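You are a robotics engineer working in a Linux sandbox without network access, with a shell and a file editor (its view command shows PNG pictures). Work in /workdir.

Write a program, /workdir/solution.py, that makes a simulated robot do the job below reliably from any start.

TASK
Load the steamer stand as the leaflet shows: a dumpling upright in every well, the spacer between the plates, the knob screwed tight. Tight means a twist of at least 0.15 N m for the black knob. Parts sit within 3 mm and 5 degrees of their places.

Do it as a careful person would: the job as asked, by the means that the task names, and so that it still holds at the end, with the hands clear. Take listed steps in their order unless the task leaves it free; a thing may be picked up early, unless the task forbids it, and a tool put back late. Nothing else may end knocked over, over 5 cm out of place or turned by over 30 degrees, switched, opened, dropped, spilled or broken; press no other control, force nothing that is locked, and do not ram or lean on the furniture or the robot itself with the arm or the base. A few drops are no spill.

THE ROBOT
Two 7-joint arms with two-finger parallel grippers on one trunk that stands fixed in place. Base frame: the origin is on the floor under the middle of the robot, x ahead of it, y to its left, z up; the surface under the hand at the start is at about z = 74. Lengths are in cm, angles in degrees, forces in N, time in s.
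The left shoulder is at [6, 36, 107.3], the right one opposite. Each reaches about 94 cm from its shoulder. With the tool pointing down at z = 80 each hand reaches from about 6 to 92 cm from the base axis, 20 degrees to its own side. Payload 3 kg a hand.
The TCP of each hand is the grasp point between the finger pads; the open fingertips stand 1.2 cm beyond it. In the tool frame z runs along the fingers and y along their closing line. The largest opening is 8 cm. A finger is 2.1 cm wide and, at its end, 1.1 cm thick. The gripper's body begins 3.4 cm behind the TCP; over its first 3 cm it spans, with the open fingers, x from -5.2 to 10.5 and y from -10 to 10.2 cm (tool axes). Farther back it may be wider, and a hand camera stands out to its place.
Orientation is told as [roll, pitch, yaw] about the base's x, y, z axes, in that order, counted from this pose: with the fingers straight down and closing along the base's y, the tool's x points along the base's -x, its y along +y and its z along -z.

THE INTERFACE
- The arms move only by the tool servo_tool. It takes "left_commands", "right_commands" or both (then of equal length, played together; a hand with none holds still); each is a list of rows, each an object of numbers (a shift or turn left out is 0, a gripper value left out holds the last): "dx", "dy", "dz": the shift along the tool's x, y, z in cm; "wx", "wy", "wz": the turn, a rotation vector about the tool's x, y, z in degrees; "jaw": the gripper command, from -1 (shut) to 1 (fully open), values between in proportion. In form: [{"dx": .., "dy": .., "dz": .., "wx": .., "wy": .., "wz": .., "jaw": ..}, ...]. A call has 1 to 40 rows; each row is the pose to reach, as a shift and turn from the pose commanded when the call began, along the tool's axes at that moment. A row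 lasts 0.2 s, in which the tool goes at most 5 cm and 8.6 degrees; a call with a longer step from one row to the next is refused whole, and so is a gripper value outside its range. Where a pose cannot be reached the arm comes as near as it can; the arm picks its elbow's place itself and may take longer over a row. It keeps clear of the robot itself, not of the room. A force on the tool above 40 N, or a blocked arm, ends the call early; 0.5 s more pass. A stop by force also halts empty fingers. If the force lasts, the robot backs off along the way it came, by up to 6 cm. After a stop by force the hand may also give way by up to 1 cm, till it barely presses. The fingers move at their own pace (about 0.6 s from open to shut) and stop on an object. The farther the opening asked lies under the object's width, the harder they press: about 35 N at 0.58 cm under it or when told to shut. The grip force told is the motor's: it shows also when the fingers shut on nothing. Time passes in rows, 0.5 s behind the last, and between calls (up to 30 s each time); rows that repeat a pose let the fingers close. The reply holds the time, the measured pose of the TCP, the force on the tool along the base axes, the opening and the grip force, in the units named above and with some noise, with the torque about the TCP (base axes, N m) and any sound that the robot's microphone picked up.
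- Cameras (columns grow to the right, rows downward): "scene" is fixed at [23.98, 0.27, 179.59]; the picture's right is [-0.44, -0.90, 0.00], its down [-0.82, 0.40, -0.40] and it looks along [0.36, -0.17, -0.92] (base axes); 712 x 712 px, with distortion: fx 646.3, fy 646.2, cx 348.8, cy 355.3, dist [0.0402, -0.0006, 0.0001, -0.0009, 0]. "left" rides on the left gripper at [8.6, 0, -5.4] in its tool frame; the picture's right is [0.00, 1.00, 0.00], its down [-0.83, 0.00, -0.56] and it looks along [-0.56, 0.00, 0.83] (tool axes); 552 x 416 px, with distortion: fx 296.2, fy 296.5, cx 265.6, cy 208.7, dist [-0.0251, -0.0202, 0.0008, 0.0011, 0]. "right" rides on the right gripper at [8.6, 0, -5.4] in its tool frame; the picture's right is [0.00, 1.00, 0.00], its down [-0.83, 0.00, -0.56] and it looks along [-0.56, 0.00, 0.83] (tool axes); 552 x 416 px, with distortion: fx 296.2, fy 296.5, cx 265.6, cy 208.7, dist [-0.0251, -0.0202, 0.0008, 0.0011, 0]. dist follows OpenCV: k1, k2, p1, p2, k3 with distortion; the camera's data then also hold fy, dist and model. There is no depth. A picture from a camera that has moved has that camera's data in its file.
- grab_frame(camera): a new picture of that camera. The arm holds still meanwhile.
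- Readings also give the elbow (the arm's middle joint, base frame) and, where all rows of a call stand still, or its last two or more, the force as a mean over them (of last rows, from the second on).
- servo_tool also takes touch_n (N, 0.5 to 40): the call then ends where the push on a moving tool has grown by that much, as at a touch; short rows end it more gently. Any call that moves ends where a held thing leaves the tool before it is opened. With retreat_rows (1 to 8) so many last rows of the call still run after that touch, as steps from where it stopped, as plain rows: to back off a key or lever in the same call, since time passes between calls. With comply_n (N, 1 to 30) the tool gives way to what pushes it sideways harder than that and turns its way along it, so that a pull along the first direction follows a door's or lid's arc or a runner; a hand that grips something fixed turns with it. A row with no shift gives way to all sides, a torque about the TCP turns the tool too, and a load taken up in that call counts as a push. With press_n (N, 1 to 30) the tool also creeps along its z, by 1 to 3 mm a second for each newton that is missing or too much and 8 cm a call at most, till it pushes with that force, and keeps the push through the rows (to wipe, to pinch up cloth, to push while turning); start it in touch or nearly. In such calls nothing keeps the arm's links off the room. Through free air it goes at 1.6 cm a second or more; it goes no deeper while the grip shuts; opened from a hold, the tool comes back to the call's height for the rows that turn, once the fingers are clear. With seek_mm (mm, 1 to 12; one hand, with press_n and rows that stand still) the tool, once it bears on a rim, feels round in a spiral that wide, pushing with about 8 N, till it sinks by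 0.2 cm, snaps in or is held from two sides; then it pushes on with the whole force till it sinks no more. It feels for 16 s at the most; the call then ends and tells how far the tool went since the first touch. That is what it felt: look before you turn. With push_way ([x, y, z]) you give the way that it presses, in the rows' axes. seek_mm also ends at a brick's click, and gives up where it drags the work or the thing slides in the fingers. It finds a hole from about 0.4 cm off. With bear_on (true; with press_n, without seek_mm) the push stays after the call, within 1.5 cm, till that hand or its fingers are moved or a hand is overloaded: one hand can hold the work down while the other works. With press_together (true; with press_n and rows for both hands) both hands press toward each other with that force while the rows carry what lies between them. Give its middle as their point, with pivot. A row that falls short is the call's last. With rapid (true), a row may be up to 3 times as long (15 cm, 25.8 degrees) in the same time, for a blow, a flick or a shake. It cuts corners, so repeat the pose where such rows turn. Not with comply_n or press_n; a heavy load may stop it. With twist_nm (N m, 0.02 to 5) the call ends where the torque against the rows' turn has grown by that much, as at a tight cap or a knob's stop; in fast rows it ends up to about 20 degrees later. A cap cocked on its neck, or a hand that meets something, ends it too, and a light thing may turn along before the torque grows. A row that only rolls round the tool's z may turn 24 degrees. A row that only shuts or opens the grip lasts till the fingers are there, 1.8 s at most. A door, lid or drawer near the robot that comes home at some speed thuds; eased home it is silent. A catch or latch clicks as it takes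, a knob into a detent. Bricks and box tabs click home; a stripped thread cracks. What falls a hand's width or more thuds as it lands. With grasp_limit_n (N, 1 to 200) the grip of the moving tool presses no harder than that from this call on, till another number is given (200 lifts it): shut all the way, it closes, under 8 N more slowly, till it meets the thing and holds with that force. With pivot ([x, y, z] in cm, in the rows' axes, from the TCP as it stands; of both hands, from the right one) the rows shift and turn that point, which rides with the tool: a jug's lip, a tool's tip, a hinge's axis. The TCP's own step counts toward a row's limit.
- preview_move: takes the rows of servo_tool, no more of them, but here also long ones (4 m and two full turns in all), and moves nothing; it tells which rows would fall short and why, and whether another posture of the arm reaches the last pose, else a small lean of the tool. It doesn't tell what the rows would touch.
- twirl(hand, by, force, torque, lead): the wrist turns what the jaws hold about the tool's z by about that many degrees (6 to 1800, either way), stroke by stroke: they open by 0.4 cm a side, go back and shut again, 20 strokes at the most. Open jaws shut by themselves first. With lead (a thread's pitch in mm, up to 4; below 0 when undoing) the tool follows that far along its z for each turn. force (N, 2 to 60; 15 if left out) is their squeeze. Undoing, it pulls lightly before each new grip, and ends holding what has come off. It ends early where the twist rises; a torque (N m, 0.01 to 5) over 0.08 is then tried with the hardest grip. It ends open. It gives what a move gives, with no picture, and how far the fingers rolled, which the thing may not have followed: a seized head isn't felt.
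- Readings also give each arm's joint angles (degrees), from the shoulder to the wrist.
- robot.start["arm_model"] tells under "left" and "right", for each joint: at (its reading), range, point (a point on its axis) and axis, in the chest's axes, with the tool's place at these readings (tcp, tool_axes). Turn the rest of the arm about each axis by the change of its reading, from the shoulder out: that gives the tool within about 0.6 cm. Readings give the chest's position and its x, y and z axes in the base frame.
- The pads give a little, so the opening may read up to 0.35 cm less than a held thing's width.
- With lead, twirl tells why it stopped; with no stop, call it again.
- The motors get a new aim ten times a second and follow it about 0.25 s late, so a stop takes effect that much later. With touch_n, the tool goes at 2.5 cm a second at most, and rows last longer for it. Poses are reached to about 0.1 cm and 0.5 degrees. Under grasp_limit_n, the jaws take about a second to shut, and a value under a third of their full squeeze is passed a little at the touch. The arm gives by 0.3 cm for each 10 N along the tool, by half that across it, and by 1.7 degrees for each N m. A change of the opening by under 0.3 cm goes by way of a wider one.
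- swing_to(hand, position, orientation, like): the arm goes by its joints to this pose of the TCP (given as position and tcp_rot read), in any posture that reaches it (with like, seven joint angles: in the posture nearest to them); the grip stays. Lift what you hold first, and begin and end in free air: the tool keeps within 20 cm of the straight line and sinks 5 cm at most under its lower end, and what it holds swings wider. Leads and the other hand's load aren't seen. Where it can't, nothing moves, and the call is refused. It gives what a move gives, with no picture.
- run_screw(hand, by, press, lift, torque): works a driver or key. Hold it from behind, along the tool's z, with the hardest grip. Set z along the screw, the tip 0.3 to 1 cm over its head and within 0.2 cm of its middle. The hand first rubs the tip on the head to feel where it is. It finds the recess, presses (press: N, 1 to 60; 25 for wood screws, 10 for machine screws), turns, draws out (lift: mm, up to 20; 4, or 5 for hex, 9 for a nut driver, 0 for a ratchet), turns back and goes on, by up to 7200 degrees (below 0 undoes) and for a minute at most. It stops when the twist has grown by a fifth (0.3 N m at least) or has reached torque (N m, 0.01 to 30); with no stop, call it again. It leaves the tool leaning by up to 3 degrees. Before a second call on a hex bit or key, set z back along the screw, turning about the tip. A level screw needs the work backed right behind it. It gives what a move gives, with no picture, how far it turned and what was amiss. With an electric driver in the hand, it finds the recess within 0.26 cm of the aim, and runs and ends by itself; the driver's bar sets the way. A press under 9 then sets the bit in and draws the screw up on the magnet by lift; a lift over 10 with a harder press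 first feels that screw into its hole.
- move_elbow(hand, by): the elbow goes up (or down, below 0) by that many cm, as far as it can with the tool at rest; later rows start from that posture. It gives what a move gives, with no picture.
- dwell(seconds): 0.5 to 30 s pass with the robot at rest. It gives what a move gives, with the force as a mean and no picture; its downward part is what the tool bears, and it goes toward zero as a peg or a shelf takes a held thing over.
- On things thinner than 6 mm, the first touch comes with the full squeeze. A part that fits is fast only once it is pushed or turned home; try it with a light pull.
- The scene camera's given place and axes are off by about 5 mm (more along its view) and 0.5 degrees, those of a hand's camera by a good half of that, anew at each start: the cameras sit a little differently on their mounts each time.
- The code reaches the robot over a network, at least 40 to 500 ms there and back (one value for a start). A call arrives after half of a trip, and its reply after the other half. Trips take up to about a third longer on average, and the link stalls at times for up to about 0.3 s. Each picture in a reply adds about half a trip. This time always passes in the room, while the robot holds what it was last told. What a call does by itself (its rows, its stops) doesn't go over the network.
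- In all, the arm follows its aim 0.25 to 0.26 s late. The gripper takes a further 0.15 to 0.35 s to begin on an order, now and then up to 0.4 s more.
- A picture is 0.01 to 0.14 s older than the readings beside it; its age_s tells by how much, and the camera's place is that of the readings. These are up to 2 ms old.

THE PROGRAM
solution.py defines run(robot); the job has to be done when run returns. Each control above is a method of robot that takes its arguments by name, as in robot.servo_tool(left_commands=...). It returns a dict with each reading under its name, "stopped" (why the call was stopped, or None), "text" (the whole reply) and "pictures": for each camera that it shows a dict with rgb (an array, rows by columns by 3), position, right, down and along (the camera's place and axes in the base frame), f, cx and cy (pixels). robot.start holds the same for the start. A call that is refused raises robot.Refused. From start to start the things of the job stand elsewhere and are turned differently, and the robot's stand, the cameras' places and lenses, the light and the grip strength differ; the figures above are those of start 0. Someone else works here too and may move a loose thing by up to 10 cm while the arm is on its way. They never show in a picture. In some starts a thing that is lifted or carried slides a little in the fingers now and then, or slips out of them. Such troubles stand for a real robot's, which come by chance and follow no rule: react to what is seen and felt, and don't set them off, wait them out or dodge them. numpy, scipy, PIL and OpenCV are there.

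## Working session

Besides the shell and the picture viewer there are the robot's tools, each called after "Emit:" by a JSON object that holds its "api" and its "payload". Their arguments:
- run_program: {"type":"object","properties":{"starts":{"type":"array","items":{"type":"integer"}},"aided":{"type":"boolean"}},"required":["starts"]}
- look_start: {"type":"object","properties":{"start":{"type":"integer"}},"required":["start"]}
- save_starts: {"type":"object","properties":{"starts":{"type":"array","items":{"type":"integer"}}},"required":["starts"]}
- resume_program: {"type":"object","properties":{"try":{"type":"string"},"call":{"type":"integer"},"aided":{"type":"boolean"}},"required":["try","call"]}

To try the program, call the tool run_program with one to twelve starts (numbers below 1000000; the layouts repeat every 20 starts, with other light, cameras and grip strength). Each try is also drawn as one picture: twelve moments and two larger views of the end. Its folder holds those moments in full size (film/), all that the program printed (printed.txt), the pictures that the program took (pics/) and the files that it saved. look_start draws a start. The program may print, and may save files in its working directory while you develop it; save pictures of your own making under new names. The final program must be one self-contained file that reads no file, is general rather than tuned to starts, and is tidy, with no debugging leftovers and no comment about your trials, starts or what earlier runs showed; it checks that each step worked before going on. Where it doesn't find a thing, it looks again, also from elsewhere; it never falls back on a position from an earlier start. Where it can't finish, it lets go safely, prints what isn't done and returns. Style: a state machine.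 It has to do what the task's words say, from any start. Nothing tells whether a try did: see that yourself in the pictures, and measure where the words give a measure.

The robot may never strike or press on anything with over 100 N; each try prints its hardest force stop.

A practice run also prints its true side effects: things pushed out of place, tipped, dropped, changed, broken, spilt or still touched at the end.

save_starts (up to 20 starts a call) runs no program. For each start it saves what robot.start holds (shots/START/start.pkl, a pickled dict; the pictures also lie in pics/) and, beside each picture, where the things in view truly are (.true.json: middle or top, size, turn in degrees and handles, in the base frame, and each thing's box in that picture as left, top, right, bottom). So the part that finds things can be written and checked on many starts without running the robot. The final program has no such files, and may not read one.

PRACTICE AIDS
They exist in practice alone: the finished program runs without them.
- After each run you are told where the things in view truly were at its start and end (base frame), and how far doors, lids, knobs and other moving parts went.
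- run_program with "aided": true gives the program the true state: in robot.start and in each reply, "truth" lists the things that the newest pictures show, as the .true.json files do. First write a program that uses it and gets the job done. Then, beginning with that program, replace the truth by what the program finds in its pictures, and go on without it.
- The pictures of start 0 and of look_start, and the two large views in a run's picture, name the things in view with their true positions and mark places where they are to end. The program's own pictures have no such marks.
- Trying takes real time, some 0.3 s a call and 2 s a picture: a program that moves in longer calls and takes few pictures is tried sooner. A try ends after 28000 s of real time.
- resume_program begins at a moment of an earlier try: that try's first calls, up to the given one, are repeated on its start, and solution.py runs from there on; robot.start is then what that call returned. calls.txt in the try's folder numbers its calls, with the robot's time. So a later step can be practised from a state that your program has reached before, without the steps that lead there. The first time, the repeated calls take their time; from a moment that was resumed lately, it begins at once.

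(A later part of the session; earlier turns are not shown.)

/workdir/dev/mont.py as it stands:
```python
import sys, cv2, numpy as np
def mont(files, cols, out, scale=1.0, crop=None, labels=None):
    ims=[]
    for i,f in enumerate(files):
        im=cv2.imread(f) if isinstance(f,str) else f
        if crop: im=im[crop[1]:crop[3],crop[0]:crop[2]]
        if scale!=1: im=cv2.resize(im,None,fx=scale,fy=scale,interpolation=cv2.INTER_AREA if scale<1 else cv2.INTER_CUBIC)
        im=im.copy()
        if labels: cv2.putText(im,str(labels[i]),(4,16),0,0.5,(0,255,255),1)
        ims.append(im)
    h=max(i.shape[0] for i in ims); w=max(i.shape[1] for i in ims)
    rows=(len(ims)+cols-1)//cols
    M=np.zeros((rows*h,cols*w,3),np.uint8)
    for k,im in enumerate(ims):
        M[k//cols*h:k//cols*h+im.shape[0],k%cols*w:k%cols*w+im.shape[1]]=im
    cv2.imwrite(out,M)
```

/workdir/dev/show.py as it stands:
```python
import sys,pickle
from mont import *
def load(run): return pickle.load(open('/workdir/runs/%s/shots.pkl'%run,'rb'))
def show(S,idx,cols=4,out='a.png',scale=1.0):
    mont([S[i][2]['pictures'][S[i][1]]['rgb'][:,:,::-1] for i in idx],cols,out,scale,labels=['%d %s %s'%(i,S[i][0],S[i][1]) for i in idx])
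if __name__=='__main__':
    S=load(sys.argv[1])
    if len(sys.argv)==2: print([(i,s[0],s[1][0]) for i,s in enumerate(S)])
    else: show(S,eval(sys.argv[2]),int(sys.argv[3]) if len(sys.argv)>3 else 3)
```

```bash
cd /workdir/runs; grep -v -e 'park' -e calibrate -e PIC 018_start0/log.txt | sed -e 's/lower_plate\/mount_plate/LP/; s/upper_plate\/mount_plate/UP/; s/fetch\/take\///; s/ J \[[^]]*\] E[0-9]*//; s/stopped in row \([0-9]*\) ([a-z]* hand)/STOP\1/' | cut -c1-200 | awk '$1>490' | grep -v -e 'screw/twist' -e 'screw/settle'
```

```text
 491.1 r dumplings/carry_to/travel/rise/go [50.25, -45.07, 92.54] [0.2, 0.2, 38.6] F [-0.5, 0.0, -2.0] Tz 0.01 op 3.62 HELD [-0.02 -0.06  0.44] tilt 0 yaw 137 
 494.9 r dumplings/carry_to/travel/go [59.95, -6.48, 92.61] [-0.3, 0.0, 38.6] F [0.4, -0.8, -0.1] Tz 0.03 op 3.62 HELD [-0.03 -0.04  0.41] tilt 0 yaw 137 
 494.9    MEAS sight_stack plate [ 55.69  -8.49  83.09 147.73  -1.74   0.29] score 0.94 from guess 0.05 ERR [0.09 0.11 0.39] yaw -0.3 tilt 2
 499.3 r dumplings/seat_dumpling/go [59.83, -6.24, 88.19] [0.2, 0.2, 39.1] F [0.7, -0.2, -0.1] Tz 0.0 op 3.62 HELD [-0.    0.05  0.39] tilt 0 yaw 137 
 500.8 r dumplings/seat_dumpling/settle [59.7, -6.29, 86.94] [0.0, -0.3, 38.7] F [-0.3, 0.3, -0.2] Tz -0.03 op 3.62 HELD [ 0.01 -0.01  0.44] tilt 0 yaw 137 
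 501.9 r dumplings/seat_dumpling/settle [59.83, -6.39, 86.74] [-0.1, 0.1, 39.0] F [-0.2, 0.2, 0.1] Tz -0.05 op 3.62 HELD [0.03 0.01 0.44] tilt 0 yaw 137 
 503.0 r dumplings/seat_dumpling/settle [59.74, -6.33, 86.74] [-0.1, 0.1, 39.0] F [0.3, -0.2, -0.5] Tz -0.01 op 3.62 HELD [0.01 0.05 0.44] tilt 0 yaw 137 
 505.3 r dumplings/seat_dumpling/slide [59.79, -6.26, 85.73] [-0.1, 0.1, 39.0] F [-0.4, 0.3, 0.6] Tz -0.01 op 3.62 HELD [ 0.02 -0.04  0.43] tilt 0 yaw 137 ['STOP8: the force on the tool changed by as 
 506.4 r dumplings/seat_dumpling/let_go/open [59.79, -6.26, 85.73] [-0.1, 0.1, 39.0] F [0.4, 0.3, -1.3] Tz 0.03 op 6.0  
 508.1 r dumplings/seat_dumpling/let_go/rise/go [59.72, -6.22, 92.64] [-0.1, 0.1, 39.0] F [-0.2, -0.6, 0.9] Tz -0.01 op 6.0  
 509.6 r check_wells/view_stack/travel/go [56.52, -7.9, 98.55] [0.2, 9.8, 39.1] F [-0.4, -0.3, 0.2] Tz 0.01 op 6.0  
 509.6    MEAS sight_stack plate [ 55.65  -8.55  83.07 147.85  -0.    -0.16] score 1.00 from guess 0.07 ERR [0.05 0.05 0.07] yaw -0.2 tilt 0
 509.6    MEAS seat_of dumpling [51.68 -6.07 83.34  0.    0.    0.  ] score 0.91 from guess 0.08 ERR [0.08 0.03 0.04] yaw 0.0 tilt 0
 509.6    MEAS seat_of dumpling [ 55.55 -13.17  83.34   0.     0.     0.  ] score 0.97 from guess 0.08 ERR [0.05 0.03 0.04] yaw 0.0 tilt 0
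 509.6    MEAS seat_of dumpling [59.8  -6.28 83.34  0.    0.    0.  ] score 0.79 from guess 0.15 ERR [-0.    0.02  0.04] yaw 0.0 tilt 0
 515.4 l knob/open [37.95, 42.84, 103.03] [0.1, -0.2, -0.1] F [-0.6, 0.6, 0.1] Tz 0.02 op 5.21  
 518.5 l knob/travel/go [70.7, 26.77, 92.44] [-0.1, 0.0, 62.2] F [0.2, -0.3, -0.4] Tz -0.01 op 5.21  
 518.5    MEAS sight knob [71.14 26.68 75.04  0.    0.    0.  ] score 0.96 from guess 0.22 ERR [0.04 0.08 0.04] yaw 0.0 tilt 0
 520.9 l knob/grasp/go [71.18, 26.88, 81.97] [0.1, 0.0, 62.1] F [-0.4, 0.1, 0.6] Tz -0.02 op 5.21  
 520.9    MEAS grasp knob [71.05 26.67 75.04  0.    0.    0.  ] score 0.91 from guess 0.09 ERR [-0.05  0.07  0.04] yaw 0.0 tilt 0
 524.3 l knob/grasp/go [71.06, 26.67, 76.77] [0.1, 0.0, 62.1] F [0.4, -0.2, -1.3] Tz 0.0 op 5.21  
 524.3    MEAS grasp knob [71.07 26.76 75.04  0.    0.    0.  ] score 0.83 from guess 0.09 ERR [-0.03  0.16  0.04] yaw 0.0 tilt 0
 526.4 l knob/grasp/grip [71.06, 26.67, 76.77] [0.1, 0.0, 62.1] F [0.7, 0.0, -0.2] Tz -0.03 op 3.11  
 528.9 l knob/carry_to/travel/rise/go [70.94, 26.74, 92.51] [0.1, 0.0, 62.1] F [0.0, 0.3, -0.1] Tz -0.03 op 3.11 HELD [0.05 0.02 0.31] tilt 0 yaw -151 
 532.6 l knob/carry_to/travel/go [55.61, -8.62, 92.59] [-0.4, 0.0, 58.0] F [-0.5, 0.4, -0.3] Tz -0.01 op 3.11 HELD [ 0.07 -0.03  0.29] tilt 1 yaw -151 
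 532.6    MEAS sight_stack plate [ 55.59  -8.5   83.06 147.68  -0.37  -0.26] score 1.00 from guess 0.09 ERR [-0.01  0.1   0.06] yaw -0.3 tilt 0
 536.1 l knob/thread/settle [55.58, -8.42, 90.6] [0.0, 0.0, 58.0] F [0.2, -0.2, -0.1] Tz 0.0 op 3.11 HELD [0.11 0.03 0.3 ] tilt 0 yaw -151 
 537.2 l knob/thread/settle [55.63, -8.54, 90.34] [0.1, 0.0, 58.0] F [-0.1, -1.1, 0.3] Tz -0.03 op 3.11 HELD [ 0.07 -0.01  0.34] tilt 0 yaw -151 
 538.3 l knob/thread/settle [55.68, -8.44, 90.36] [0.1, 0.0, 58.5] F [-0.8, 0.1, -0.1] Tz 0.05 op 3.11 HELD [0.09 0.04 0.36] tilt 0 yaw -152 
 539.4 l knob/thread/settle [55.55, -8.49, 90.23] [0.1, 0.0, 58.0] F [-0.8, 0.1, -0.2] Tz -0.05 op 3.11 HELD [ 0.12 -0.02  0.33] tilt 0 yaw -151 
 542.0 l knob/thread/slide [55.57, -8.53, 89.11] [0.1, 0.0, 58.0] F [0.3, 0.8, 0.3] Tz 0.01 op 3.11 HELD [0.1  0.02 0.31] tilt 0 yaw -151 ['STOP9: the force on the tool changed by as much as was asked
 546.3 l knob/roll [55.48, -8.54, 89.01] [0.1, 0.0, 147.8] F [-2.8, 2.0, 3.2] Tz -0.01 op 3.11 HELD [0.05 0.04 0.31] tilt 0 yaw -152 
 547.8 l knob/slide [55.54, -8.51, 89.02] [0.1, 0.0, 147.9] F [0.1, 0.5, 0.1] Tz -0.03 op 3.11 HELD [0.1  0.04 0.32] tilt 0 yaw -152 ['STOP4: the force on the tool changed by as much as was asked; the
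 549.1 l knob/slide [55.54, -8.51, 89.02] [0.1, 0.0, 147.9] F [0.8, -0.3, 1.2] Tz 0.02 op 3.11 HELD [0.1  0.04 0.32] tilt 0 yaw -152 ['STOP3: the force on the tool changed by as much as was asked; the
 550.4 l knob/open [55.52, -8.6, 89.02] [0.1, 0.0, 147.9] F [0.1, 1.1, 0.0] Tz -0.01 op 5.18  
 554.1 l screw/roll [55.6, -8.63, 89.09] [-0.1, 0.2, 58.1] F [-0.8, 0.8, 0.7] Tz -0.01 op 5.18  
 554.1    MEAS sight_stack plate [ 55.59  -8.49  83.07 147.06  -0.58   0.04] score 0.90 from guess 0.01 ERR [-0.01  0.01  0.07] yaw 0.1 tilt 0
 558.2 l screw/grip [55.59, -8.45, 89.04] [0.2, -0.3, 58.1] F [0.0, 0.2, 0.8] Tz 0.0 op 3.06  
 559.5 l screw/roll [55.59, -8.46, 89.04] [0.1, -0.3, 57.1] F [-2.7, 2.1, 7.5] Tz 0.03 op 3.06  
 563.9 l screw/roll [55.6, -8.48, 88.95] [0.0, 0.1, 147.2] F [-1.8, 0.3, 9.2] Tz 0.0 op 3.06  
 565.5 l screw/open [55.6, -8.47, 88.94] [0.0, 0.1, 147.2] F [0.4, 0.2, -1.4] Tz 0.01 op 5.15  
 569.2 l screw/roll [55.61, -8.45, 88.59] [0.1, -0.2, 58.0] F [0.6, -0.4, -0.5] Tz -0.02 op 5.15  
 569.2    MEAS sight_stack plate [ 55.64  -8.47  83.04 145.93  -0.45  -0.13] score 0.90 from guess 0.05 ERR [-0.06  0.03  0.04] yaw -0.1 tilt 0
 573.6 l screw/grip [55.65, -8.47, 88.91] [0.2, -0.2, 58.3] F [0.8, -0.9, 0.7] Tz -0.01 op 3.09  
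 574.9 l screw/roll [55.65, -8.47, 88.91] [0.1, -0.2, 57.3] F [-0.1, 1.6, 8.6] Tz -0.02 op 3.09  
 579.2 l screw/roll [55.62, -8.48, 88.78] [0.1, 0.0, 147.4] F [-2.0, 0.7, 6.9] Tz -0.02 op 3.09  
 580.9 l screw/open [55.62, -8.47, 88.78] [0.1, 0.0, 147.4] F [-0.2, -0.5, -0.1] Tz -0.01 op 5.17  
 584.6 l screw/roll [55.62, -8.46, 88.54] [0.0, 0.2, 58.1] F [-0.2, -0.8, 0.5] Tz 0.03 op 5.17  
 584.6    MEAS sight_stack plate [ 55.6   -8.44  83.06 145.91  -0.52  -0.12] score 0.93 from guess 0.05 ERR [-0.1   0.06  0.06] yaw -0.1 tilt 0
 589.1 l screw/grip [55.63, -8.42, 88.68] [0.1, -0.3, 58.0] F [0.2, -1.1, 0.6] Tz -0.01 op 3.12  
 590.4 l screw/roll [55.64, -8.43, 88.67] [0.1, -0.3, 57.0] F [-2.7, 2.7, 8.5] Tz 0.04 op 3.12  
 594.8 l screw/roll [55.59, -8.46, 88.57] [0.0, 0.2, 147.2] F [-1.5, 1.6, 7.6] Tz -0.01 op 3.11  
 596.3 l screw/open [55.59, -8.46, 88.57] [0.1, 0.1, 147.3] F [-0.5, 0.0, 0.1] Tz 0.0 op 5.19  
 600.0 l screw/roll [55.63, -8.42, 88.25] [0.1, -0.1, 57.9] F [-0.6, 0.0, 0.4] Tz 0.02 op 5.19  
 600.0    MEAS sight_stack plate [ 55.61  -8.42  83.05 145.9   -0.49  -0.05] score 0.87 from guess 0.02 ERR [-0.09  0.08  0.05] yaw -0.1 tilt 0
 605.1 l screw/grip [55.63, -8.4, 88.58] [-0.1, -0.1, 57.9] F [0.5, 0.7, 0.2] Tz -0.02 op 3.09  
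 606.4 l screw/roll [55.65, -8.42, 88.57] [-0.2, -0.1, 56.9] F [-2.7, 3.3, 8.8] Tz 0.0 op 3.09  
 610.8 l screw/roll [55.57, -8.44, 88.47] [0.1, -0.1, 147.2] F [-4.4, 2.4, 8.3] Tz -0.02 op 3.09  
 612.3 l screw/open [55.57, -8.43, 88.47] [0.1, -0.1, 147.3] F [-0.2, -0.9, -0.2] Tz 0.02 op 5.18  
 616.0 l screw/roll [55.68, -8.34, 88.11] [-0.3, 0.1, 57.8] F [0.1, 0.2, 0.9] Tz 0.02 op 5.18  
 616.0    MEAS sight_stack plate [ 55.58  -8.38  83.07 145.85  -0.51  -0.03] score 0.94 from guess 0.05 ERR [-0.02  0.02  0.07] yaw -0.1 tilt 0
 620.8 l screw/grip [55.63, -8.43, 88.37] [0.3, 0.2, 58.3] F [0.2, -0.6, 0.5] Tz 0.0 op 3.08  
 622.0 l screw/roll [55.63, -8.43, 88.37] [0.2, 0.2, 57.3] F [0.0, 0.4, 8.6] Tz 0.02 op 3.08  
 626.4 l screw/roll [55.56, -8.45, 88.29] [0.2, 0.1, 147.4] F [-1.4, 2.9, 8.4] Tz -0.02 op 3.08  
 628.3 l screw/open [55.55, -8.45, 88.29] [0.2, 0.1, 147.4] F [0.0, -0.7, -0.4] Tz 0.01 op 5.17  
 632.0 l screw/roll [55.56, -8.41, 87.95] [0.2, -0.1, 58.2] F [-0.2, -0.1, -0.7] Tz -0.01 op 5.17  
 632.0    MEAS sight_stack plate [ 55.55  -8.38  83.06 145.87  -0.49  -0.04] score 0.87 from guess 0.04 ERR [-0.05  0.02  0.06] yaw -0.1 tilt 0
 636.1 l screw/grip [55.55, -8.4, 88.24] [0.2, -0.1, 58.1] F [-0.1, 0.7, 0.3] Tz 0.01 op 3.05  
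 637.4 l screw/roll [55.56, -8.41, 88.24] [0.2, -0.1, 57.1] F [-3.4, 3.2, 9.1] Tz 0.02 op 3.05  
 641.7 l screw/roll [55.55, -8.42, 88.13] [0.2, -0.1, 147.3] F [-1.9, -0.5, 8.4] Tz 0.01 op 3.05  
 643.2 l screw/open [55.56, -8.42, 88.13] [0.3, -0.1, 147.3] F [0.7, -0.3, 0.6] Tz -0.01 op 5.16  
 646.9 l screw/roll [55.6, -8.35, 87.66] [-0.3, 0.2, 58.0] F [-0.4, 1.4, -0.7] Tz 0.0 op 5.16  
 646.9    MEAS sight_stack plate [ 55.54  -8.38  83.04 148.44  -0.59   0.1 ] score 0.88 from guess 0.01 ERR [-0.06  0.02  0.04] yaw -0.6 tilt 0
 650.6 l screw/grip [55.6, -8.37, 88.09] [0.2, -0.2, 57.9] F [0.0, -0.7, 0.3] Tz 0.02 op 3.05  
 651.9 l screw/roll [55.61, -8.37, 88.09] [0.2, -0.2, 57.2] F [-3.0, 1.7, 8.7] Tz 0.05 op 3.05  
 656.8 l screw/roll [55.52, -8.4, 88.02] [0.0, -0.1, 147.1] F [-1.6, 4.8, 7.4] Tz -0.02 op 3.04  
 658.5 l screw/open [55.51, -8.4, 88.01] [0.0, -0.1, 147.1] F [-0.8, 0.5, 0.6] Tz 0.01 op 5.15  
 662.1 l screw/roll [55.53, -8.38, 87.64] [0.4, 0.1, 58.3] F [0.4, -0.8, 0.4] Tz -0.03 op 5.15  
 662.1    MEAS sight_stack plate [ 55.58  -8.41  83.01 148.21  -0.35   0.19] score 0.90 from guess 0.05 ERR [-0.02 -0.01  0.01] yaw 0.2 tilt 0
 666.8 l screw/grip [55.55, -8.38, 88.01] [0.0, 0.0, 58.2] F [0.8, 0.2, 0.2] Tz 0.01 op 3.03  
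 668.1 l screw/roll [55.56, -8.38, 88.01] [0.0, 0.0, 57.3] F [-3.4, 3.0, 8.2] Tz 0.07 op 3.03  
 669.2 l screw/roll [55.59, -8.41, 88.0] [0.0, -0.2, 45.4] F [0.0, -0.5, 0.6] Tz 0.16 op 3.03  ['STOP2: the torque grew by the amount asked; the commanded pose is now the measured one']
 670.7 l screw/roll [55.65, -8.44, 88.01] [0.0, -0.2, 39.4] F [-4.2, 3.6, 14.3] Tz 0.17 op 3.03  
 675.7 l screw/roll [55.67, -8.46, 88.01] [-0.1, -0.2, 33.5] F [-2.9, 1.0, 14.0] Tz 0.27 op 3.03  
 680.8 l screw/roll [55.72, -8.49, 87.99] [-0.1, -0.3, 27.8] F [-3.3, 2.2, 13.9] Tz 0.36 op 3.03  
 685.9 l screw/roll [55.71, -8.53, 87.99] [-0.1, -0.2, 21.8] F [-0.6, 0.0, 14.1] Tz 0.28 op 3.03  
 690.9 l screw/roll [55.71, -8.53, 87.98] [-0.1, -0.2, 15.6] F [-0.2, 1.4, 14.6] Tz 0.27 op 3.06  
 696.0 l screw/roll [55.72, -8.5, 87.97] [-0.1, -0.3, 9.8] F [-2.6, 3.6, 13.0] Tz 0.25 op 3.06  
 701.1 l screw/roll [55.69, -8.53, 87.96] [-0.2, -0.3, 3.7] F [-1.3, -0.8, 15.4] Tz 0.35 op 3.06  
 706.1 l screw/roll [55.77, -8.51, 87.95] [-0.1, -0.2, -2.3] F [-1.4, 1.7, 14.5] Tz 0.25 op 3.07  
 711.2 l screw/roll [55.76, -8.55, 87.94] [-0.1, -0.4, -8.4] F [-0.2, -1.0, 14.0] Tz 0.34 op 3.07  
 716.2 l screw/roll [55.79, -8.54, 87.91] [-0.1, -0.3, -14.1] F [-0.3, 1.3, 12.9] Tz 0.32 op 3.06  
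 721.2 l screw/roll [55.78, -8.55, 87.89] [-0.1, -0.6, -20.5] F [3.2, -1.1, 12.6] Tz 0.23 op 3.06  
 726.4 l screw/roll [55.79, -8.54, 87.89] [-0.1, -0.5, -26.1] F [-0.4, -0.8, 13.4] Tz 0.3 op 3.06  
 731.4 l screw/roll [55.79, -8.62, 87.87] [0.1, -0.4, -32.3] F [1.7, -2.1, 13.3] Tz 0.29 op 3.07  
 736.5 l screw/roll [55.8, -8.57, 87.85] [0.1, -0.5, -38.4] F [2.5, -0.1, 15.0] Tz 0.36 op 3.07  
 741.8 l screw/open [55.79, -8.57, 87.84] [0.2, -0.5, -38.7] F [-0.4, 0.3, -0.8] Tz 0.01 op 5.2  
 743.2 l finish/view_stack/travel/rise/go [55.54, -8.47, 91.55] [0.1, 0.0, -38.7] F [-0.9, -0.4, 0.0] Tz 0.01 op 5.2  
 744.7 l finish/view_stack/travel/go [56.37, -9.06, 98.73] [-0.3, 9.9, -38.8] F [0.9, 0.0, 0.1] Tz 0.02 op 5.2  
 744.7    MEAS sight_stack plate [55.8  -8.49 83.06 98.37  0.05  0.02] score 1.00 from guess 0.24 ERR [0.   0.01 0.06] yaw 0.4 tilt 0
 747.2 l finish/view_stack/travel/go [56.55, -9.05, 98.51] [0.2, 10.0, -38.7] F [-0.4, -0.2, -0.3] Tz 0.0 op 5.2  
 747.2    MEAS sight_stack plate [55.8  -8.47 83.06 98.39 -0.05  0.01] score 1.00 from guess 0.02 ERR [-0.    0.03  0.06] yaw 0.4 tilt 0
 752.3 END [55.8  -8.47 75.04] 75.0420324400362 [np.float64(88.33608096078406), np.float64(98.39249312985918)] [(0, 0), (0, 1), (0, 2), (1, 0), (1, 1), (1, 2)]
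```

```bash
cd /workdir/runs; awk '$2>296 && $2<305 || $2>369 && $2<374 || $2>121 && $2<128 || $2>536 && $2<543 || $2>666 && $2<672' 018_start0/calls.txt | tr '\n' ';'; echo; grep -e 'screw' 018_start3/log.txt | grep -v -e twist -e settle -e PIC | sed -e 's/ J \[[^]]*\] E[0-9]*//' | cut -c1-150 | awk '$1>700' | awk 'NR<25 || NR%6==0' | head -50
cd ../dev; python - <<'E'
from show import *
for run in ('018_start0','018_start3'):
    S=load(run)
    print([(t['name'][-8:],t['centre'],t['tilt']) for t in S[-1][2]['truth'] if 'tilt' in t])
print(S[-1][2]['truth'][:3])
E
```

```text
70 121.8 s servo_tool;71 122.9 s servo_tool;72 127.0 s servo_tool;160 297.2 s servo_tool;161 297.4 s grab_frame;162 300.6 s servo_tool;163 301.8 s servo_tool;164 304.0 s servo_tool;200 369.7 s servo_tool;201 370.8 s servo_tool;202 373.1 s servo_tool;290 536.1 s servo_tool;291 537.2 s servo_tool;292 538.3 s servo_tool;293 539.4 s servo_tool;294 542.0 s servo_tool;352 666.8 s servo_tool;353 668.1 s servo_tool;354 669.2 s servo_tool;355 670.7 s servo_tool;356 671.9 s dwell;
 700.6 l screw/grip [56.59, -2.84, 88.66] [0.0, 0.1, 62.4] F [-1.4, 0.0, 0.6] Tz 0.01 op 3.01  
 702.1 l screw/roll [56.6, -2.85, 88.65] [0.0, 0.1, 61.0] F [-3.9, 1.7, 9.0] Tz -0.03 op 3.01  
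 706.7 l screw/roll [56.57, -2.87, 88.55] [-0.1, 0.1, 151.2] F [-4.5, 2.6, 8.0] Tz -0.02 op 3.0  
 708.7 l screw/open [56.58, -2.87, 88.55] [0.0, 0.1, 151.2] F [-0.8, 0.0, 0.2] Tz 0.03 op 5.23  
 712.8 l screw/roll [56.57, -2.81, 88.18] [0.2, -0.1, 62.5] F [-0.1, -0.4, -0.3] Tz 0.05 op 5.23  
 718.7 l screw/grip [56.65, -2.89, 88.44] [-0.1, 0.1, 62.5] F [0.2, -0.1, -0.1] Tz -0.02 op 3.03  
 720.2 l screw/roll [56.66, -2.89, 88.44] [-0.1, 0.1, 61.5] F [-3.1, 2.1, 8.8] Tz 0.01 op 3.03  
 724.8 l screw/roll [56.72, -2.9, 88.33] [0.1, 0.3, 151.7] F [-4.1, 3.7, 7.3] Tz 0.0 op 3.03  
 728.0 l screw/open [56.71, -2.92, 88.24] [0.2, 0.3, 151.7] F [0.6, 0.8, 1.1] Tz 0.02 op 5.24  
 731.9 l screw/roll [56.72, -2.91, 87.83] [-0.1, -0.1, 62.3] F [-0.2, -0.2, 0.2] Tz 0.01 op 5.24  
 737.8 l screw/grip [56.81, -2.82, 88.29] [0.0, -0.1, 62.4] F [0.2, -0.5, 0.0] Tz 0.04 op 3.02  
 739.4 l screw/roll [56.82, -2.83, 88.29] [0.0, -0.1, 61.6] F [-3.1, 1.5, 8.0] Tz 0.03 op 3.02  
 744.2 l screw/roll [56.71, -2.9, 88.18] [0.0, 0.0, 151.7] F [-4.3, 0.6, 5.9] Tz -0.01 op 3.02  
 746.2 l screw/open [56.72, -2.9, 88.19] [0.0, 0.0, 151.7] F [-0.1, -1.3, -0.2] Tz 0.0 op 5.23  
 750.1 l screw/roll [56.79, -2.86, 87.85] [-0.1, 0.1, 62.3] F [0.4, -1.0, 0.1] Tz -0.01 op 5.23  
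 755.8 l screw/grip [56.91, -2.86, 88.12] [-0.1, 0.0, 62.8] F [-0.7, 0.3, 1.1] Tz -0.04 op 3.03  
 757.4 l screw/roll [56.92, -2.86, 88.12] [-0.1, 0.0, 61.7] F [-2.8, 2.6, 10.6] Tz -0.03 op 3.03  
 762.5 l screw/roll [56.84, -2.87, 88.01] [-0.1, 0.1, 151.6] F [-3.3, 1.4, 5.6] Tz -0.01 op 3.03  
 764.4 l screw/open [56.85, -2.87, 88.01] [-0.1, 0.1, 151.6] F [0.1, -0.4, -0.8] Tz -0.02 op 5.24  
 768.4 l screw/roll [56.93, -2.83, 87.75] [0.1, 0.1, 62.7] F [0.7, 0.8, 2.5] Tz -0.06 op 5.24  
 776.6 l screw/grip [57.49, -2.82, 88.03] [-0.2, -0.3, 62.5] F [0.1, -0.6, -0.2] Tz -0.01 op 3.07  
 778.2 l screw/roll [57.49, -2.82, 88.03] [-0.2, -0.3, 61.7] F [-3.1, 2.3, 9.3] Tz 0.02 op 3.07  
 779.6 l screw/roll [57.49, -2.86, 88.05] [-0.1, -0.3, 48.5] F [1.2, -0.9, 0.5] Tz 0.12 op 3.06  ['stopped in row 2 (left hand): the torque grew by th
 781.4 l screw/roll [57.56, -2.87, 88.03] [-0.2, -0.3, 42.6] F [-3.2, 1.6, 13.7] Tz 0.12 op 3.06  
 818.6 l screw/roll [57.62, -2.96, 87.83] [0.0, -0.6, 7.0] F [-1.8, 0.5, 13.5] Tz 0.18 op 3.01  
 855.6 l screw/roll [57.7, -2.96, 87.73] [0.0, -0.8, -29.1] F [-0.3, 0.2, 13.6] Tz 0.24 op 3.01  
 893.0 l screw/roll [57.69, -3.05, 87.64] [0.4, -0.4, -65.2] F [-1.3, -0.5, 13.5] Tz 0.33 op 3.01  
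 930.5 l screw/roll [57.68, -3.01, 87.53] [0.5, 0.0, -101.0] F [-1.5, 1.2, 14.6] Tz 0.28 op 3.02  
 968.1 l screw/roll [57.61, -3.05, 87.46] [0.5, 0.4, -137.0] F [-0.4, -0.6, 14.3] Tz 0.26 op 3.05  
1005.7 l screw/roll [57.61, -2.95, 87.34] [0.2, 0.5, -173.0] F [-2.9, 2.2, 15.7] Tz 0.29 op 3.06  
1043.2 l screw/roll [57.65, -2.94, 87.06] [-0.1, 0.5, 150.9] F [1.7, 0.4, 12.5] Tz 0.3 op 2.99  
[('er stand', [55.7, -8.5, 81.4], 0), ('er plate', [55.8, -8.5, 84.8], 0), ('dumpling', [51.4, -6.9, 79.5], 0), ('dumpling', [56.2, -13.1, 79.5], 0), ('dumpling', [60.2, -10.1, 85.3], 0), ('er plate', [55.7, -8.6, 79.0], 0), ('dumpling', [59.5, -5.7, 79.5], 0), ('dumpling', [54.8, -3.9, 85.3], 0), ('dumpling', [52.2, -11.6, 85.3], 0), ('s spacer', [55.7, -8.5, 81.9], 0), ('ack knob', [55.7, -8.5, 88.0], 0), ('wn board', [60.6, -8.6, 74.5], 0), (' leaflet', [95.8, -25.2, 87.3], 0)]
[('er stand', [57.6, -3.0, 81.4], 0), ('er plate', [57.6, -3.1, 84.8], 0), ('dumpling', [61.0, 0.2, 79.5], 0), ('dumpling', [62.3, -3.9, 85.3], 0), ('dumpling', [54.9, -7.7, 85.2], 88), ('er plate', [57.5, -3.1, 79.0], 0), ('dumpling', [58.6, -7.6, 79.5], 0), ('dumpling', [53.0, -1.8, 79.5], 0), ('dumpling', [56.1, 1.6, 85.3], 0), ('s spacer', [57.6, -3.0, 81.9], 0), ('ack knob', [57.6, -3.0, 88.0], 0), ('wn board', [61.0, -3.0, 74.5], 0), (' leaflet', [92.3, -23.2, 87.3], 0)]
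[{'name': 'steamer stand', 'centre': [57.6, -3.0, 81.4], 'size': [11.6, 11.6, 12.8], 'yaw': 100.0, 'tilt': 0, 'foot_top_z': [75.0, 87.8]}, {'name': 'steamer plate', 'centre': [57.6, -3.1, 84.8], 'size': [16.0, 16.0, 3.6], 'yaw': 137.0, 'tilt': 0, 'foot_top_z': [83.0, 86.6]}, {'name': 'rice dumpling', 'centre': [61.0, 0.2, 79.5], 'size': [3.8, 3.6, 3.9], 'yaw': -69.0, 'tilt': 0, 'foot_top_z': [77.5, 81.4]}]
```

```bash
cd /workdir; cat > solution.py <<'E'
import numpy as np
def run(robot):
    def go(rows, **k):
        r=robot.servo_tool(right_commands=rows, **k)
        extra=[x for x in r['text'].split('\n') if not x.startswith(('t:','left_','right_','chest','left joints','right joints'))]
        print(r['t'], r['right_position'], r['right_tcp_rot'], r['right_contact_force'], extra)
        print('   ',[(t['name'][-6:],t['centre'],t['tilt']) for t in r.get('truth') or [] if t['name'][-5:] in('pacer','stand')])
        return r
    go([{'dy':-0.1,'dz':0.5}]*2)
    go([{}]*3, press_n=4, seek_mm=5)
    go([{}]*3)
    robot.grab_frame(camera='right')
    go([{}]*3)
E
```

```text
(no output)
```

Emit:
{"api": "resume_program", "payload": {"try": "018_start0", "call": 163, "aided": true}}

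```text
start 0: the program ran to its end; ended at 313 s after 5 calls; force stops 0; side effects: stand foot is still touched; stand spacer is still touched; picture: runs/019_start0/film.png
truly, at the start (base frame, cm): steamer stand middle [55.5, -8.6, 81.4], turned -89.0 degrees; steamer plate middle [68.8, 8.6, 76.8], turned -89.0 degrees; rice dumpling middle [48.2, -25.3, 76.9], turned -134.0 degrees; rice dumpling middle [49.9, -34.2, 76.9], turned -52.0 degrees; rice dumpling middle [50.3, -45.1, 76.9], turned 175.0 degrees; steamer plate middle [52.2, 18.3, 76.8], turned -89.0 degrees; rice dumpling middle [59.8, -24.6, 76.9], turned -89.0 degrees; rice dumpling middle [61.8, -35.9, 76.9], turned -5.0 degrees; rice dumpling middle [60.0, -43.6, 76.9], turned -15.0 degrees; brass spacer middle [71.8, -24.4, 76.1], turned -89.0 degrees; black knob middle [71.1, 26.6, 76.4], turned -89.0 degrees; brown board middle [60.5, -8.6, 74.5], turned -89.0 degrees
truly, at the end (base frame, cm): steamer stand middle [55.7, -8.6, 81.4], turned -89.0 degrees; steamer plate middle [68.8, 8.6, 76.8], turned -89.0 degrees; rice dumpling middle [51.5, -10.9, 79.5], turned 38.0 degrees; rice dumpling middle [59.6, -11.2, 79.5], turned -49.0 degrees; steamer plate middle [55.7, -8.6, 79.0], turned 118.0 degrees; rice dumpling middle [55.9, -3.9, 79.5], turned -29.0 degrees; rice dumpling middle [61.8, -35.9, 76.9], turned -5.0 degrees; brass spacer middle [55.7, -8.6, 83.3], turned -93.0 degrees; black knob middle [71.1, 26.6, 76.4], turned -89.0 degrees; brown board middle [60.5, -8.6, 74.5], turned -89.0 degrees; orange t-shirt middle [53.9, 51.2, 77.8]; blue plastic basin middle [64.5, 50.7, 76.5], turned -90.0 degrees; steamer stand leaflet middle [95.8, -25.2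, 87.3], turned -85.0 degrees
300.4 [55.87, -8.89, 90.36] [-0.3, 0.5, 48.6] [1.0, 1.1, -0.6] []
    [(' stand', [55.7, -8.6, 81.4], 0), ('spacer', [55.9, -8.8, 89.2], 0)]
310.1 [55.67, -8.69, 84.44] [0.4, 0.6, 48.7] [-0.9, 0.8, 2.9] ['the right tool went since the first touch: [-0.2, 0.18, -5.64]']
    [(' stand', [55.7, -8.6, 81.4], 0), ('spacer', [55.7, -8.6, 83.3], 2)]
311.4 [55.67, -8.68, 84.44] [0.4, 0.6, 48.7] [-0.5, 0.3, 2.3] []
    [(' stand', [55.7, -8.6, 81.4], 0), ('spacer', [55.7, -8.6, 83.3], 2)]
313.0 [55.67, -8.68, 84.44] [0.4, 0.6, 48.7] [0.6, 0.0, 1.7] []
    [(' stand', [55.7, -8.6, 81.4], 0), ('spacer', [55.7, -8.6, 83.3], 2)]
```

```bash
cd /workdir; cat > solution.py <<'E'
import numpy as np
from scipy.spatial.transform import Rotation
def run(robot):
    def go(rows, **k):
        r=robot.servo_tool(left_commands=rows, **k)
        extra=[x for x in r['text'].split('\n') if not x.startswith(('t:','left_','right_','chest','left joints','right joints'))]
        print(r['t'], r['left_position'], r['left_tcp_rot'], r['left_contact_force'], extra)
        p=np.array(r['left_position'])
        print('   ',[(t['name'][-6:],t['centre'],t['tilt']) for t in r.get('truth') or [] if 'centre' in t and np.hypot(*(t['centre']-p)[:2])<2])
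        return r
    r=go([{}])
    A=Rotation.from_euler('xyz',r['left_tcp_rot'],degrees=True).as_matrix()@np.diag([-1,1,-1.])
    d=np.array([0.2,-0.2,-0.3])@A
    go([dict(dx=d[0],dy=d[1],dz=d[2])]*2)
    go([{}]*3, press_n=3, seek_mm=6, push_way=[float(x) for x in -A[2]])
    go([{}]*3, press_n=3, push_way=[float(x) for x in -A[2]])
E
```

```text
(no output)
```

Emit:
{"api": "resume_program", "payload": {"try": "018_start0", "call": 71, "aided": true}}

```text
start 0: the program ran to its end; ended at 135 s after 4 calls; force stops 0; side effects: stand plate1 is still touched; picture: runs/020_start0/film.png
truly, at the start (base frame, cm): steamer stand middle [55.5, -8.6, 81.4], turned -89.0 degrees; steamer plate middle [68.8, 8.6, 76.8], turned -89.0 degrees; rice dumpling middle [48.2, -25.3, 76.9], turned -134.0 degrees; rice dumpling middle [49.9, -34.2, 76.9], turned -52.0 degrees; rice dumpling middle [50.3, -45.1, 76.9], turned 175.0 degrees; steamer plate middle [52.2, 18.3, 76.8], turned -89.0 degrees; rice dumpling middle [59.8, -24.6, 76.9], turned -89.0 degrees; rice dumpling middle [61.8, -35.9, 76.9], turned -5.0 degrees; rice dumpling middle [60.0, -43.6, 76.9], turned -15.0 degrees; brass spacer middle [71.8, -24.4, 76.1], turned -89.0 degrees; black knob middle [71.1, 26.6, 76.4], turned -89.0 degrees; brown board middle [60.5, -8.6, 74.5], turned -89.0 degrees
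truly, at the end (base frame, cm): steamer stand middle [55.7, -8.6, 81.4], turned -89.0 degrees; steamer plate middle [68.8, 8.6, 76.8], turned -89.0 degrees; rice dumpling middle [48.2, -25.3, 76.9], turned -134.0 degrees; rice dumpling middle [49.9, -34.2, 76.9], turned -52.0 degrees; rice dumpling middle [50.3, -45.1, 76.9], turned 175.0 degrees; steamer plate middle [55.7, -8.6, 84.6], turned 119.0 degrees; rice dumpling middle [59.8, -24.6, 76.9], turned -89.0 degrees; rice dumpling middle [61.8, -35.9, 76.9], turned -5.0 degrees; rice dumpling middle [60.0, -43.6, 76.9], turned -15.0 degrees; brass spacer middle [71.8, -24.4, 76.1], turned -89.0 degrees; black knob middle [71.1, 26.6, 76.4], turned -89.0 degrees; brown board middle [60.5, -8.6, 74.5], turned -89.0 degrees; steamer stand leaflet middle [95.8, -25.2, 87.3], turned -85.0 degrees
122.2 [55.41, -8.78, 91.71] [-0.3, 52.0, -142.6] [-0.3, 0.2, -1.0] []
    [(' stand', [55.5, -8.6, 81.4], 0), (' plate', [55.7, -8.6, 90.3], 0)]
123.3 [55.62, -8.98, 91.49] [-0.3, 52.0, -142.6] [0.2, 0.2, -1.2] []
    [(' stand', [55.5, -8.6, 81.4], 0), (' plate', [55.9, -8.8, 90.1], 0)]
134.0 [55.42, -8.82, 86.46] [-0.3, 51.6, -142.7] [-1.3, -0.7, -0.7] ['the left tool went since the first touch: [-0.19, 0.17, -4.61]']
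    [(' stand', [55.7, -8.6, 81.4], 0), (' plate', [55.7, -8.6, 85.0], 1)]
135.3 [55.46, -8.83, 86.08] [-0.3, 51.6, -142.6] [0.2, 0.8, -0.6] []
    [(' stand', [55.7, -8.6, 81.4], 0), (' plate', [55.7, -8.6, 84.6], 1)]
```

Emit:
{"api": "resume_program", "payload": {"try": "018_start0", "call": 201, "aided": true}}

```text
start 0: the program ran to its end; ended at 381 s after 4 calls; force stops 0; side effects: stand plate0 is still touched; picture: runs/021_start0/film.png
truly, at the start (base frame, cm): steamer stand middle [55.5, -8.6, 81.4], turned -89.0 degrees; steamer plate middle [68.8, 8.6, 76.8], turned -89.0 degrees; rice dumpling middle [48.2, -25.3, 76.9], turned -134.0 degrees; rice dumpling middle [49.9, -34.2, 76.9], turned -52.0 degrees; rice dumpling middle [50.3, -45.1, 76.9], turned 175.0 degrees; steamer plate middle [52.2, 18.3, 76.8], turned -89.0 degrees; rice dumpling middle [59.8, -24.6, 76.9], turned -89.0 degrees; rice dumpling middle [61.8, -35.9, 76.9], turned -5.0 degrees; rice dumpling middle [60.0, -43.6, 76.9], turned -15.0 degrees; brass spacer middle [71.8, -24.4, 76.1], turned -89.0 degrees; black knob middle [71.1, 26.6, 76.4], turned -89.0 degrees; brown board middle [60.5, -8.6, 74.5], turned -89.0 degrees
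truly, at the end (base frame, cm): steamer stand middle [55.7, -8.6, 81.4], turned -89.0 degrees; steamer plate middle [55.7, -8.6, 84.8], turned -62.0 degrees; rice dumpling middle [51.4, -11.0, 79.5], turned 38.0 degrees; rice dumpling middle [59.5, -11.3, 79.5], turned -49.0 degrees; rice dumpling middle [50.3, -45.1, 76.9], turned 175.0 degrees; steamer plate middle [55.7, -8.6, 79.0], turned 118.0 degrees; rice dumpling middle [61.8, -35.9, 76.9], turned -5.0 degrees; rice dumpling middle [60.0, -43.6, 76.9], turned -15.0 degrees; black knob middle [71.1, 26.6, 76.4], turned -89.0 degrees; brown board middle [60.5, -8.6, 74.5], turned -89.0 degrees; steamer stand leaflet middle [95.8, -25.2, 87.3], turned -85.0 degrees
367.6 [55.75, -8.66, 91.9] [0.0, 0.6, -36.0] [0.2, -0.2, -0.6] []
    [(' stand', [55.6, -8.6, 81.4], 0), (' plate', [55.7, -8.6, 90.3], 0), (' plate', [55.6, -8.6, 79.0], 0), ('spacer', [55.6, -8.6, 81.9], 0)]
368.7 [55.94, -8.75, 91.67] [0.0, 0.6, -36.0] [0.2, -0.4, -1.6] []
    [(' stand', [55.6, -8.6, 81.4], 0), (' plate', [55.9, -8.7, 90.1], 0), (' plate', [55.6, -8.6, 79.0], 0), ('spacer', [55.6, -8.6, 81.9], 0)]
379.8 [55.72, -8.68, 86.41] [-0.1, 0.9, -36.5] [-2.1, 1.5, 3.2] ['the left tool went since the first touch: [-0.26, 0.08, -4.82]']
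    [(' stand', [55.6, -8.6, 81.4], 0), (' plate', [55.7, -8.6, 84.8], 1), (' plate', [55.7, -8.6, 79.0], 0), ('spacer', [55.6, -8.6, 81.9], 0)]
381.1 [55.72, -8.68, 86.42] [-0.1, 1.0, -36.5] [-1.0, 0.9, 2.8] []
    [(' stand', [55.7, -8.6, 81.4], 0), (' plate', [55.7, -8.6, 84.8], 1), (' plate', [55.7, -8.6, 79.0], 0), ('spacer', [55.6, -8.6, 81.9], 0)]
```

Emit:
{"api": "resume_program", "payload": {"try": "018_start0", "call": 293, "aided": true}}

```text
start 0: the program ran to its end; ended at 544 s after 4 calls; force stops 1, the hardest at 40 N; side effects: stand knob is still touched; picture: runs/022_start0/film.png
truly, at the start (base frame, cm): steamer stand middle [55.5, -8.6, 81.4], turned -89.0 degrees; steamer plate middle [68.8, 8.6, 76.8], turned -89.0 degrees; rice dumpling middle [48.2, -25.3, 76.9], turned -134.0 degrees; rice dumpling middle [49.9, -34.2, 76.9], turned -52.0 degrees; rice dumpling middle [50.3, -45.1, 76.9], turned 175.0 degrees; steamer plate middle [52.2, 18.3, 76.8], turned -89.0 degrees; rice dumpling middle [59.8, -24.6, 76.9], turned -89.0 degrees; rice dumpling middle [61.8, -35.9, 76.9], turned -5.0 degrees; rice dumpling middle [60.0, -43.6, 76.9], turned -15.0 degrees; brass spacer middle [71.8, -24.4, 76.1], turned -89.0 degrees; black knob middle [71.1, 26.6, 76.4], turned -89.0 degrees; brown board middle [60.5, -8.6, 74.5], turned -89.0 degrees
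truly, at the end (base frame, cm): steamer plate middle [54.4, 11.8, 84.8], turned -81.0 degrees; rice dumpling middle [60.3, -6.4, 76.9], turned 177.0 degrees; steamer plate middle [54.4, 11.7, 79.0], turned 97.0 degrees; rice dumpling middle [61.8, -36.0, 76.9], turned -7.0 degrees; rice dumpling middle [55.7, -13.2, 76.9], turned 8.0 degrees; black knob middle [55.5, -8.7, 81.8], turned -94.0 degrees; brown board middle [60.5, -8.6, 74.5], turned -89.0 degrees; steamer stand leaflet middle [95.8, -25.2, 87.3], turned -85.0 degrees
529.1 [55.24, -8.52, 91.91] [0.2, 0.5, 57.6] [0.2, -0.2, 0.0] ['stops so far: 1, the hardest at 40 N']
    [('k knob', [55.3, -8.4, 90.0], 1)]
530.2 [55.44, -8.75, 91.62] [0.2, 0.5, 57.6] [0.2, -0.4, -1.0] ['stops so far: 1, the hardest at 40 N']
    [('k knob', [55.5, -8.6, 89.7], 1)]
542.9 [55.43, -8.78, 84.07] [0.2, 0.5, 57.6] [0.6, 0.6, -1.5] ['stops so far: 1, the hardest at 40 N']
    [('k knob', [55.5, -8.7, 82.2], 1)]
544.2 [55.42, -8.77, 83.7] [0.2, 0.5, 57.6] [-0.3, -0.2, 0.0] ['stops so far: 1, the hardest at 40 N']
    [('k knob', [55.5, -8.7, 81.8], 1)]
```

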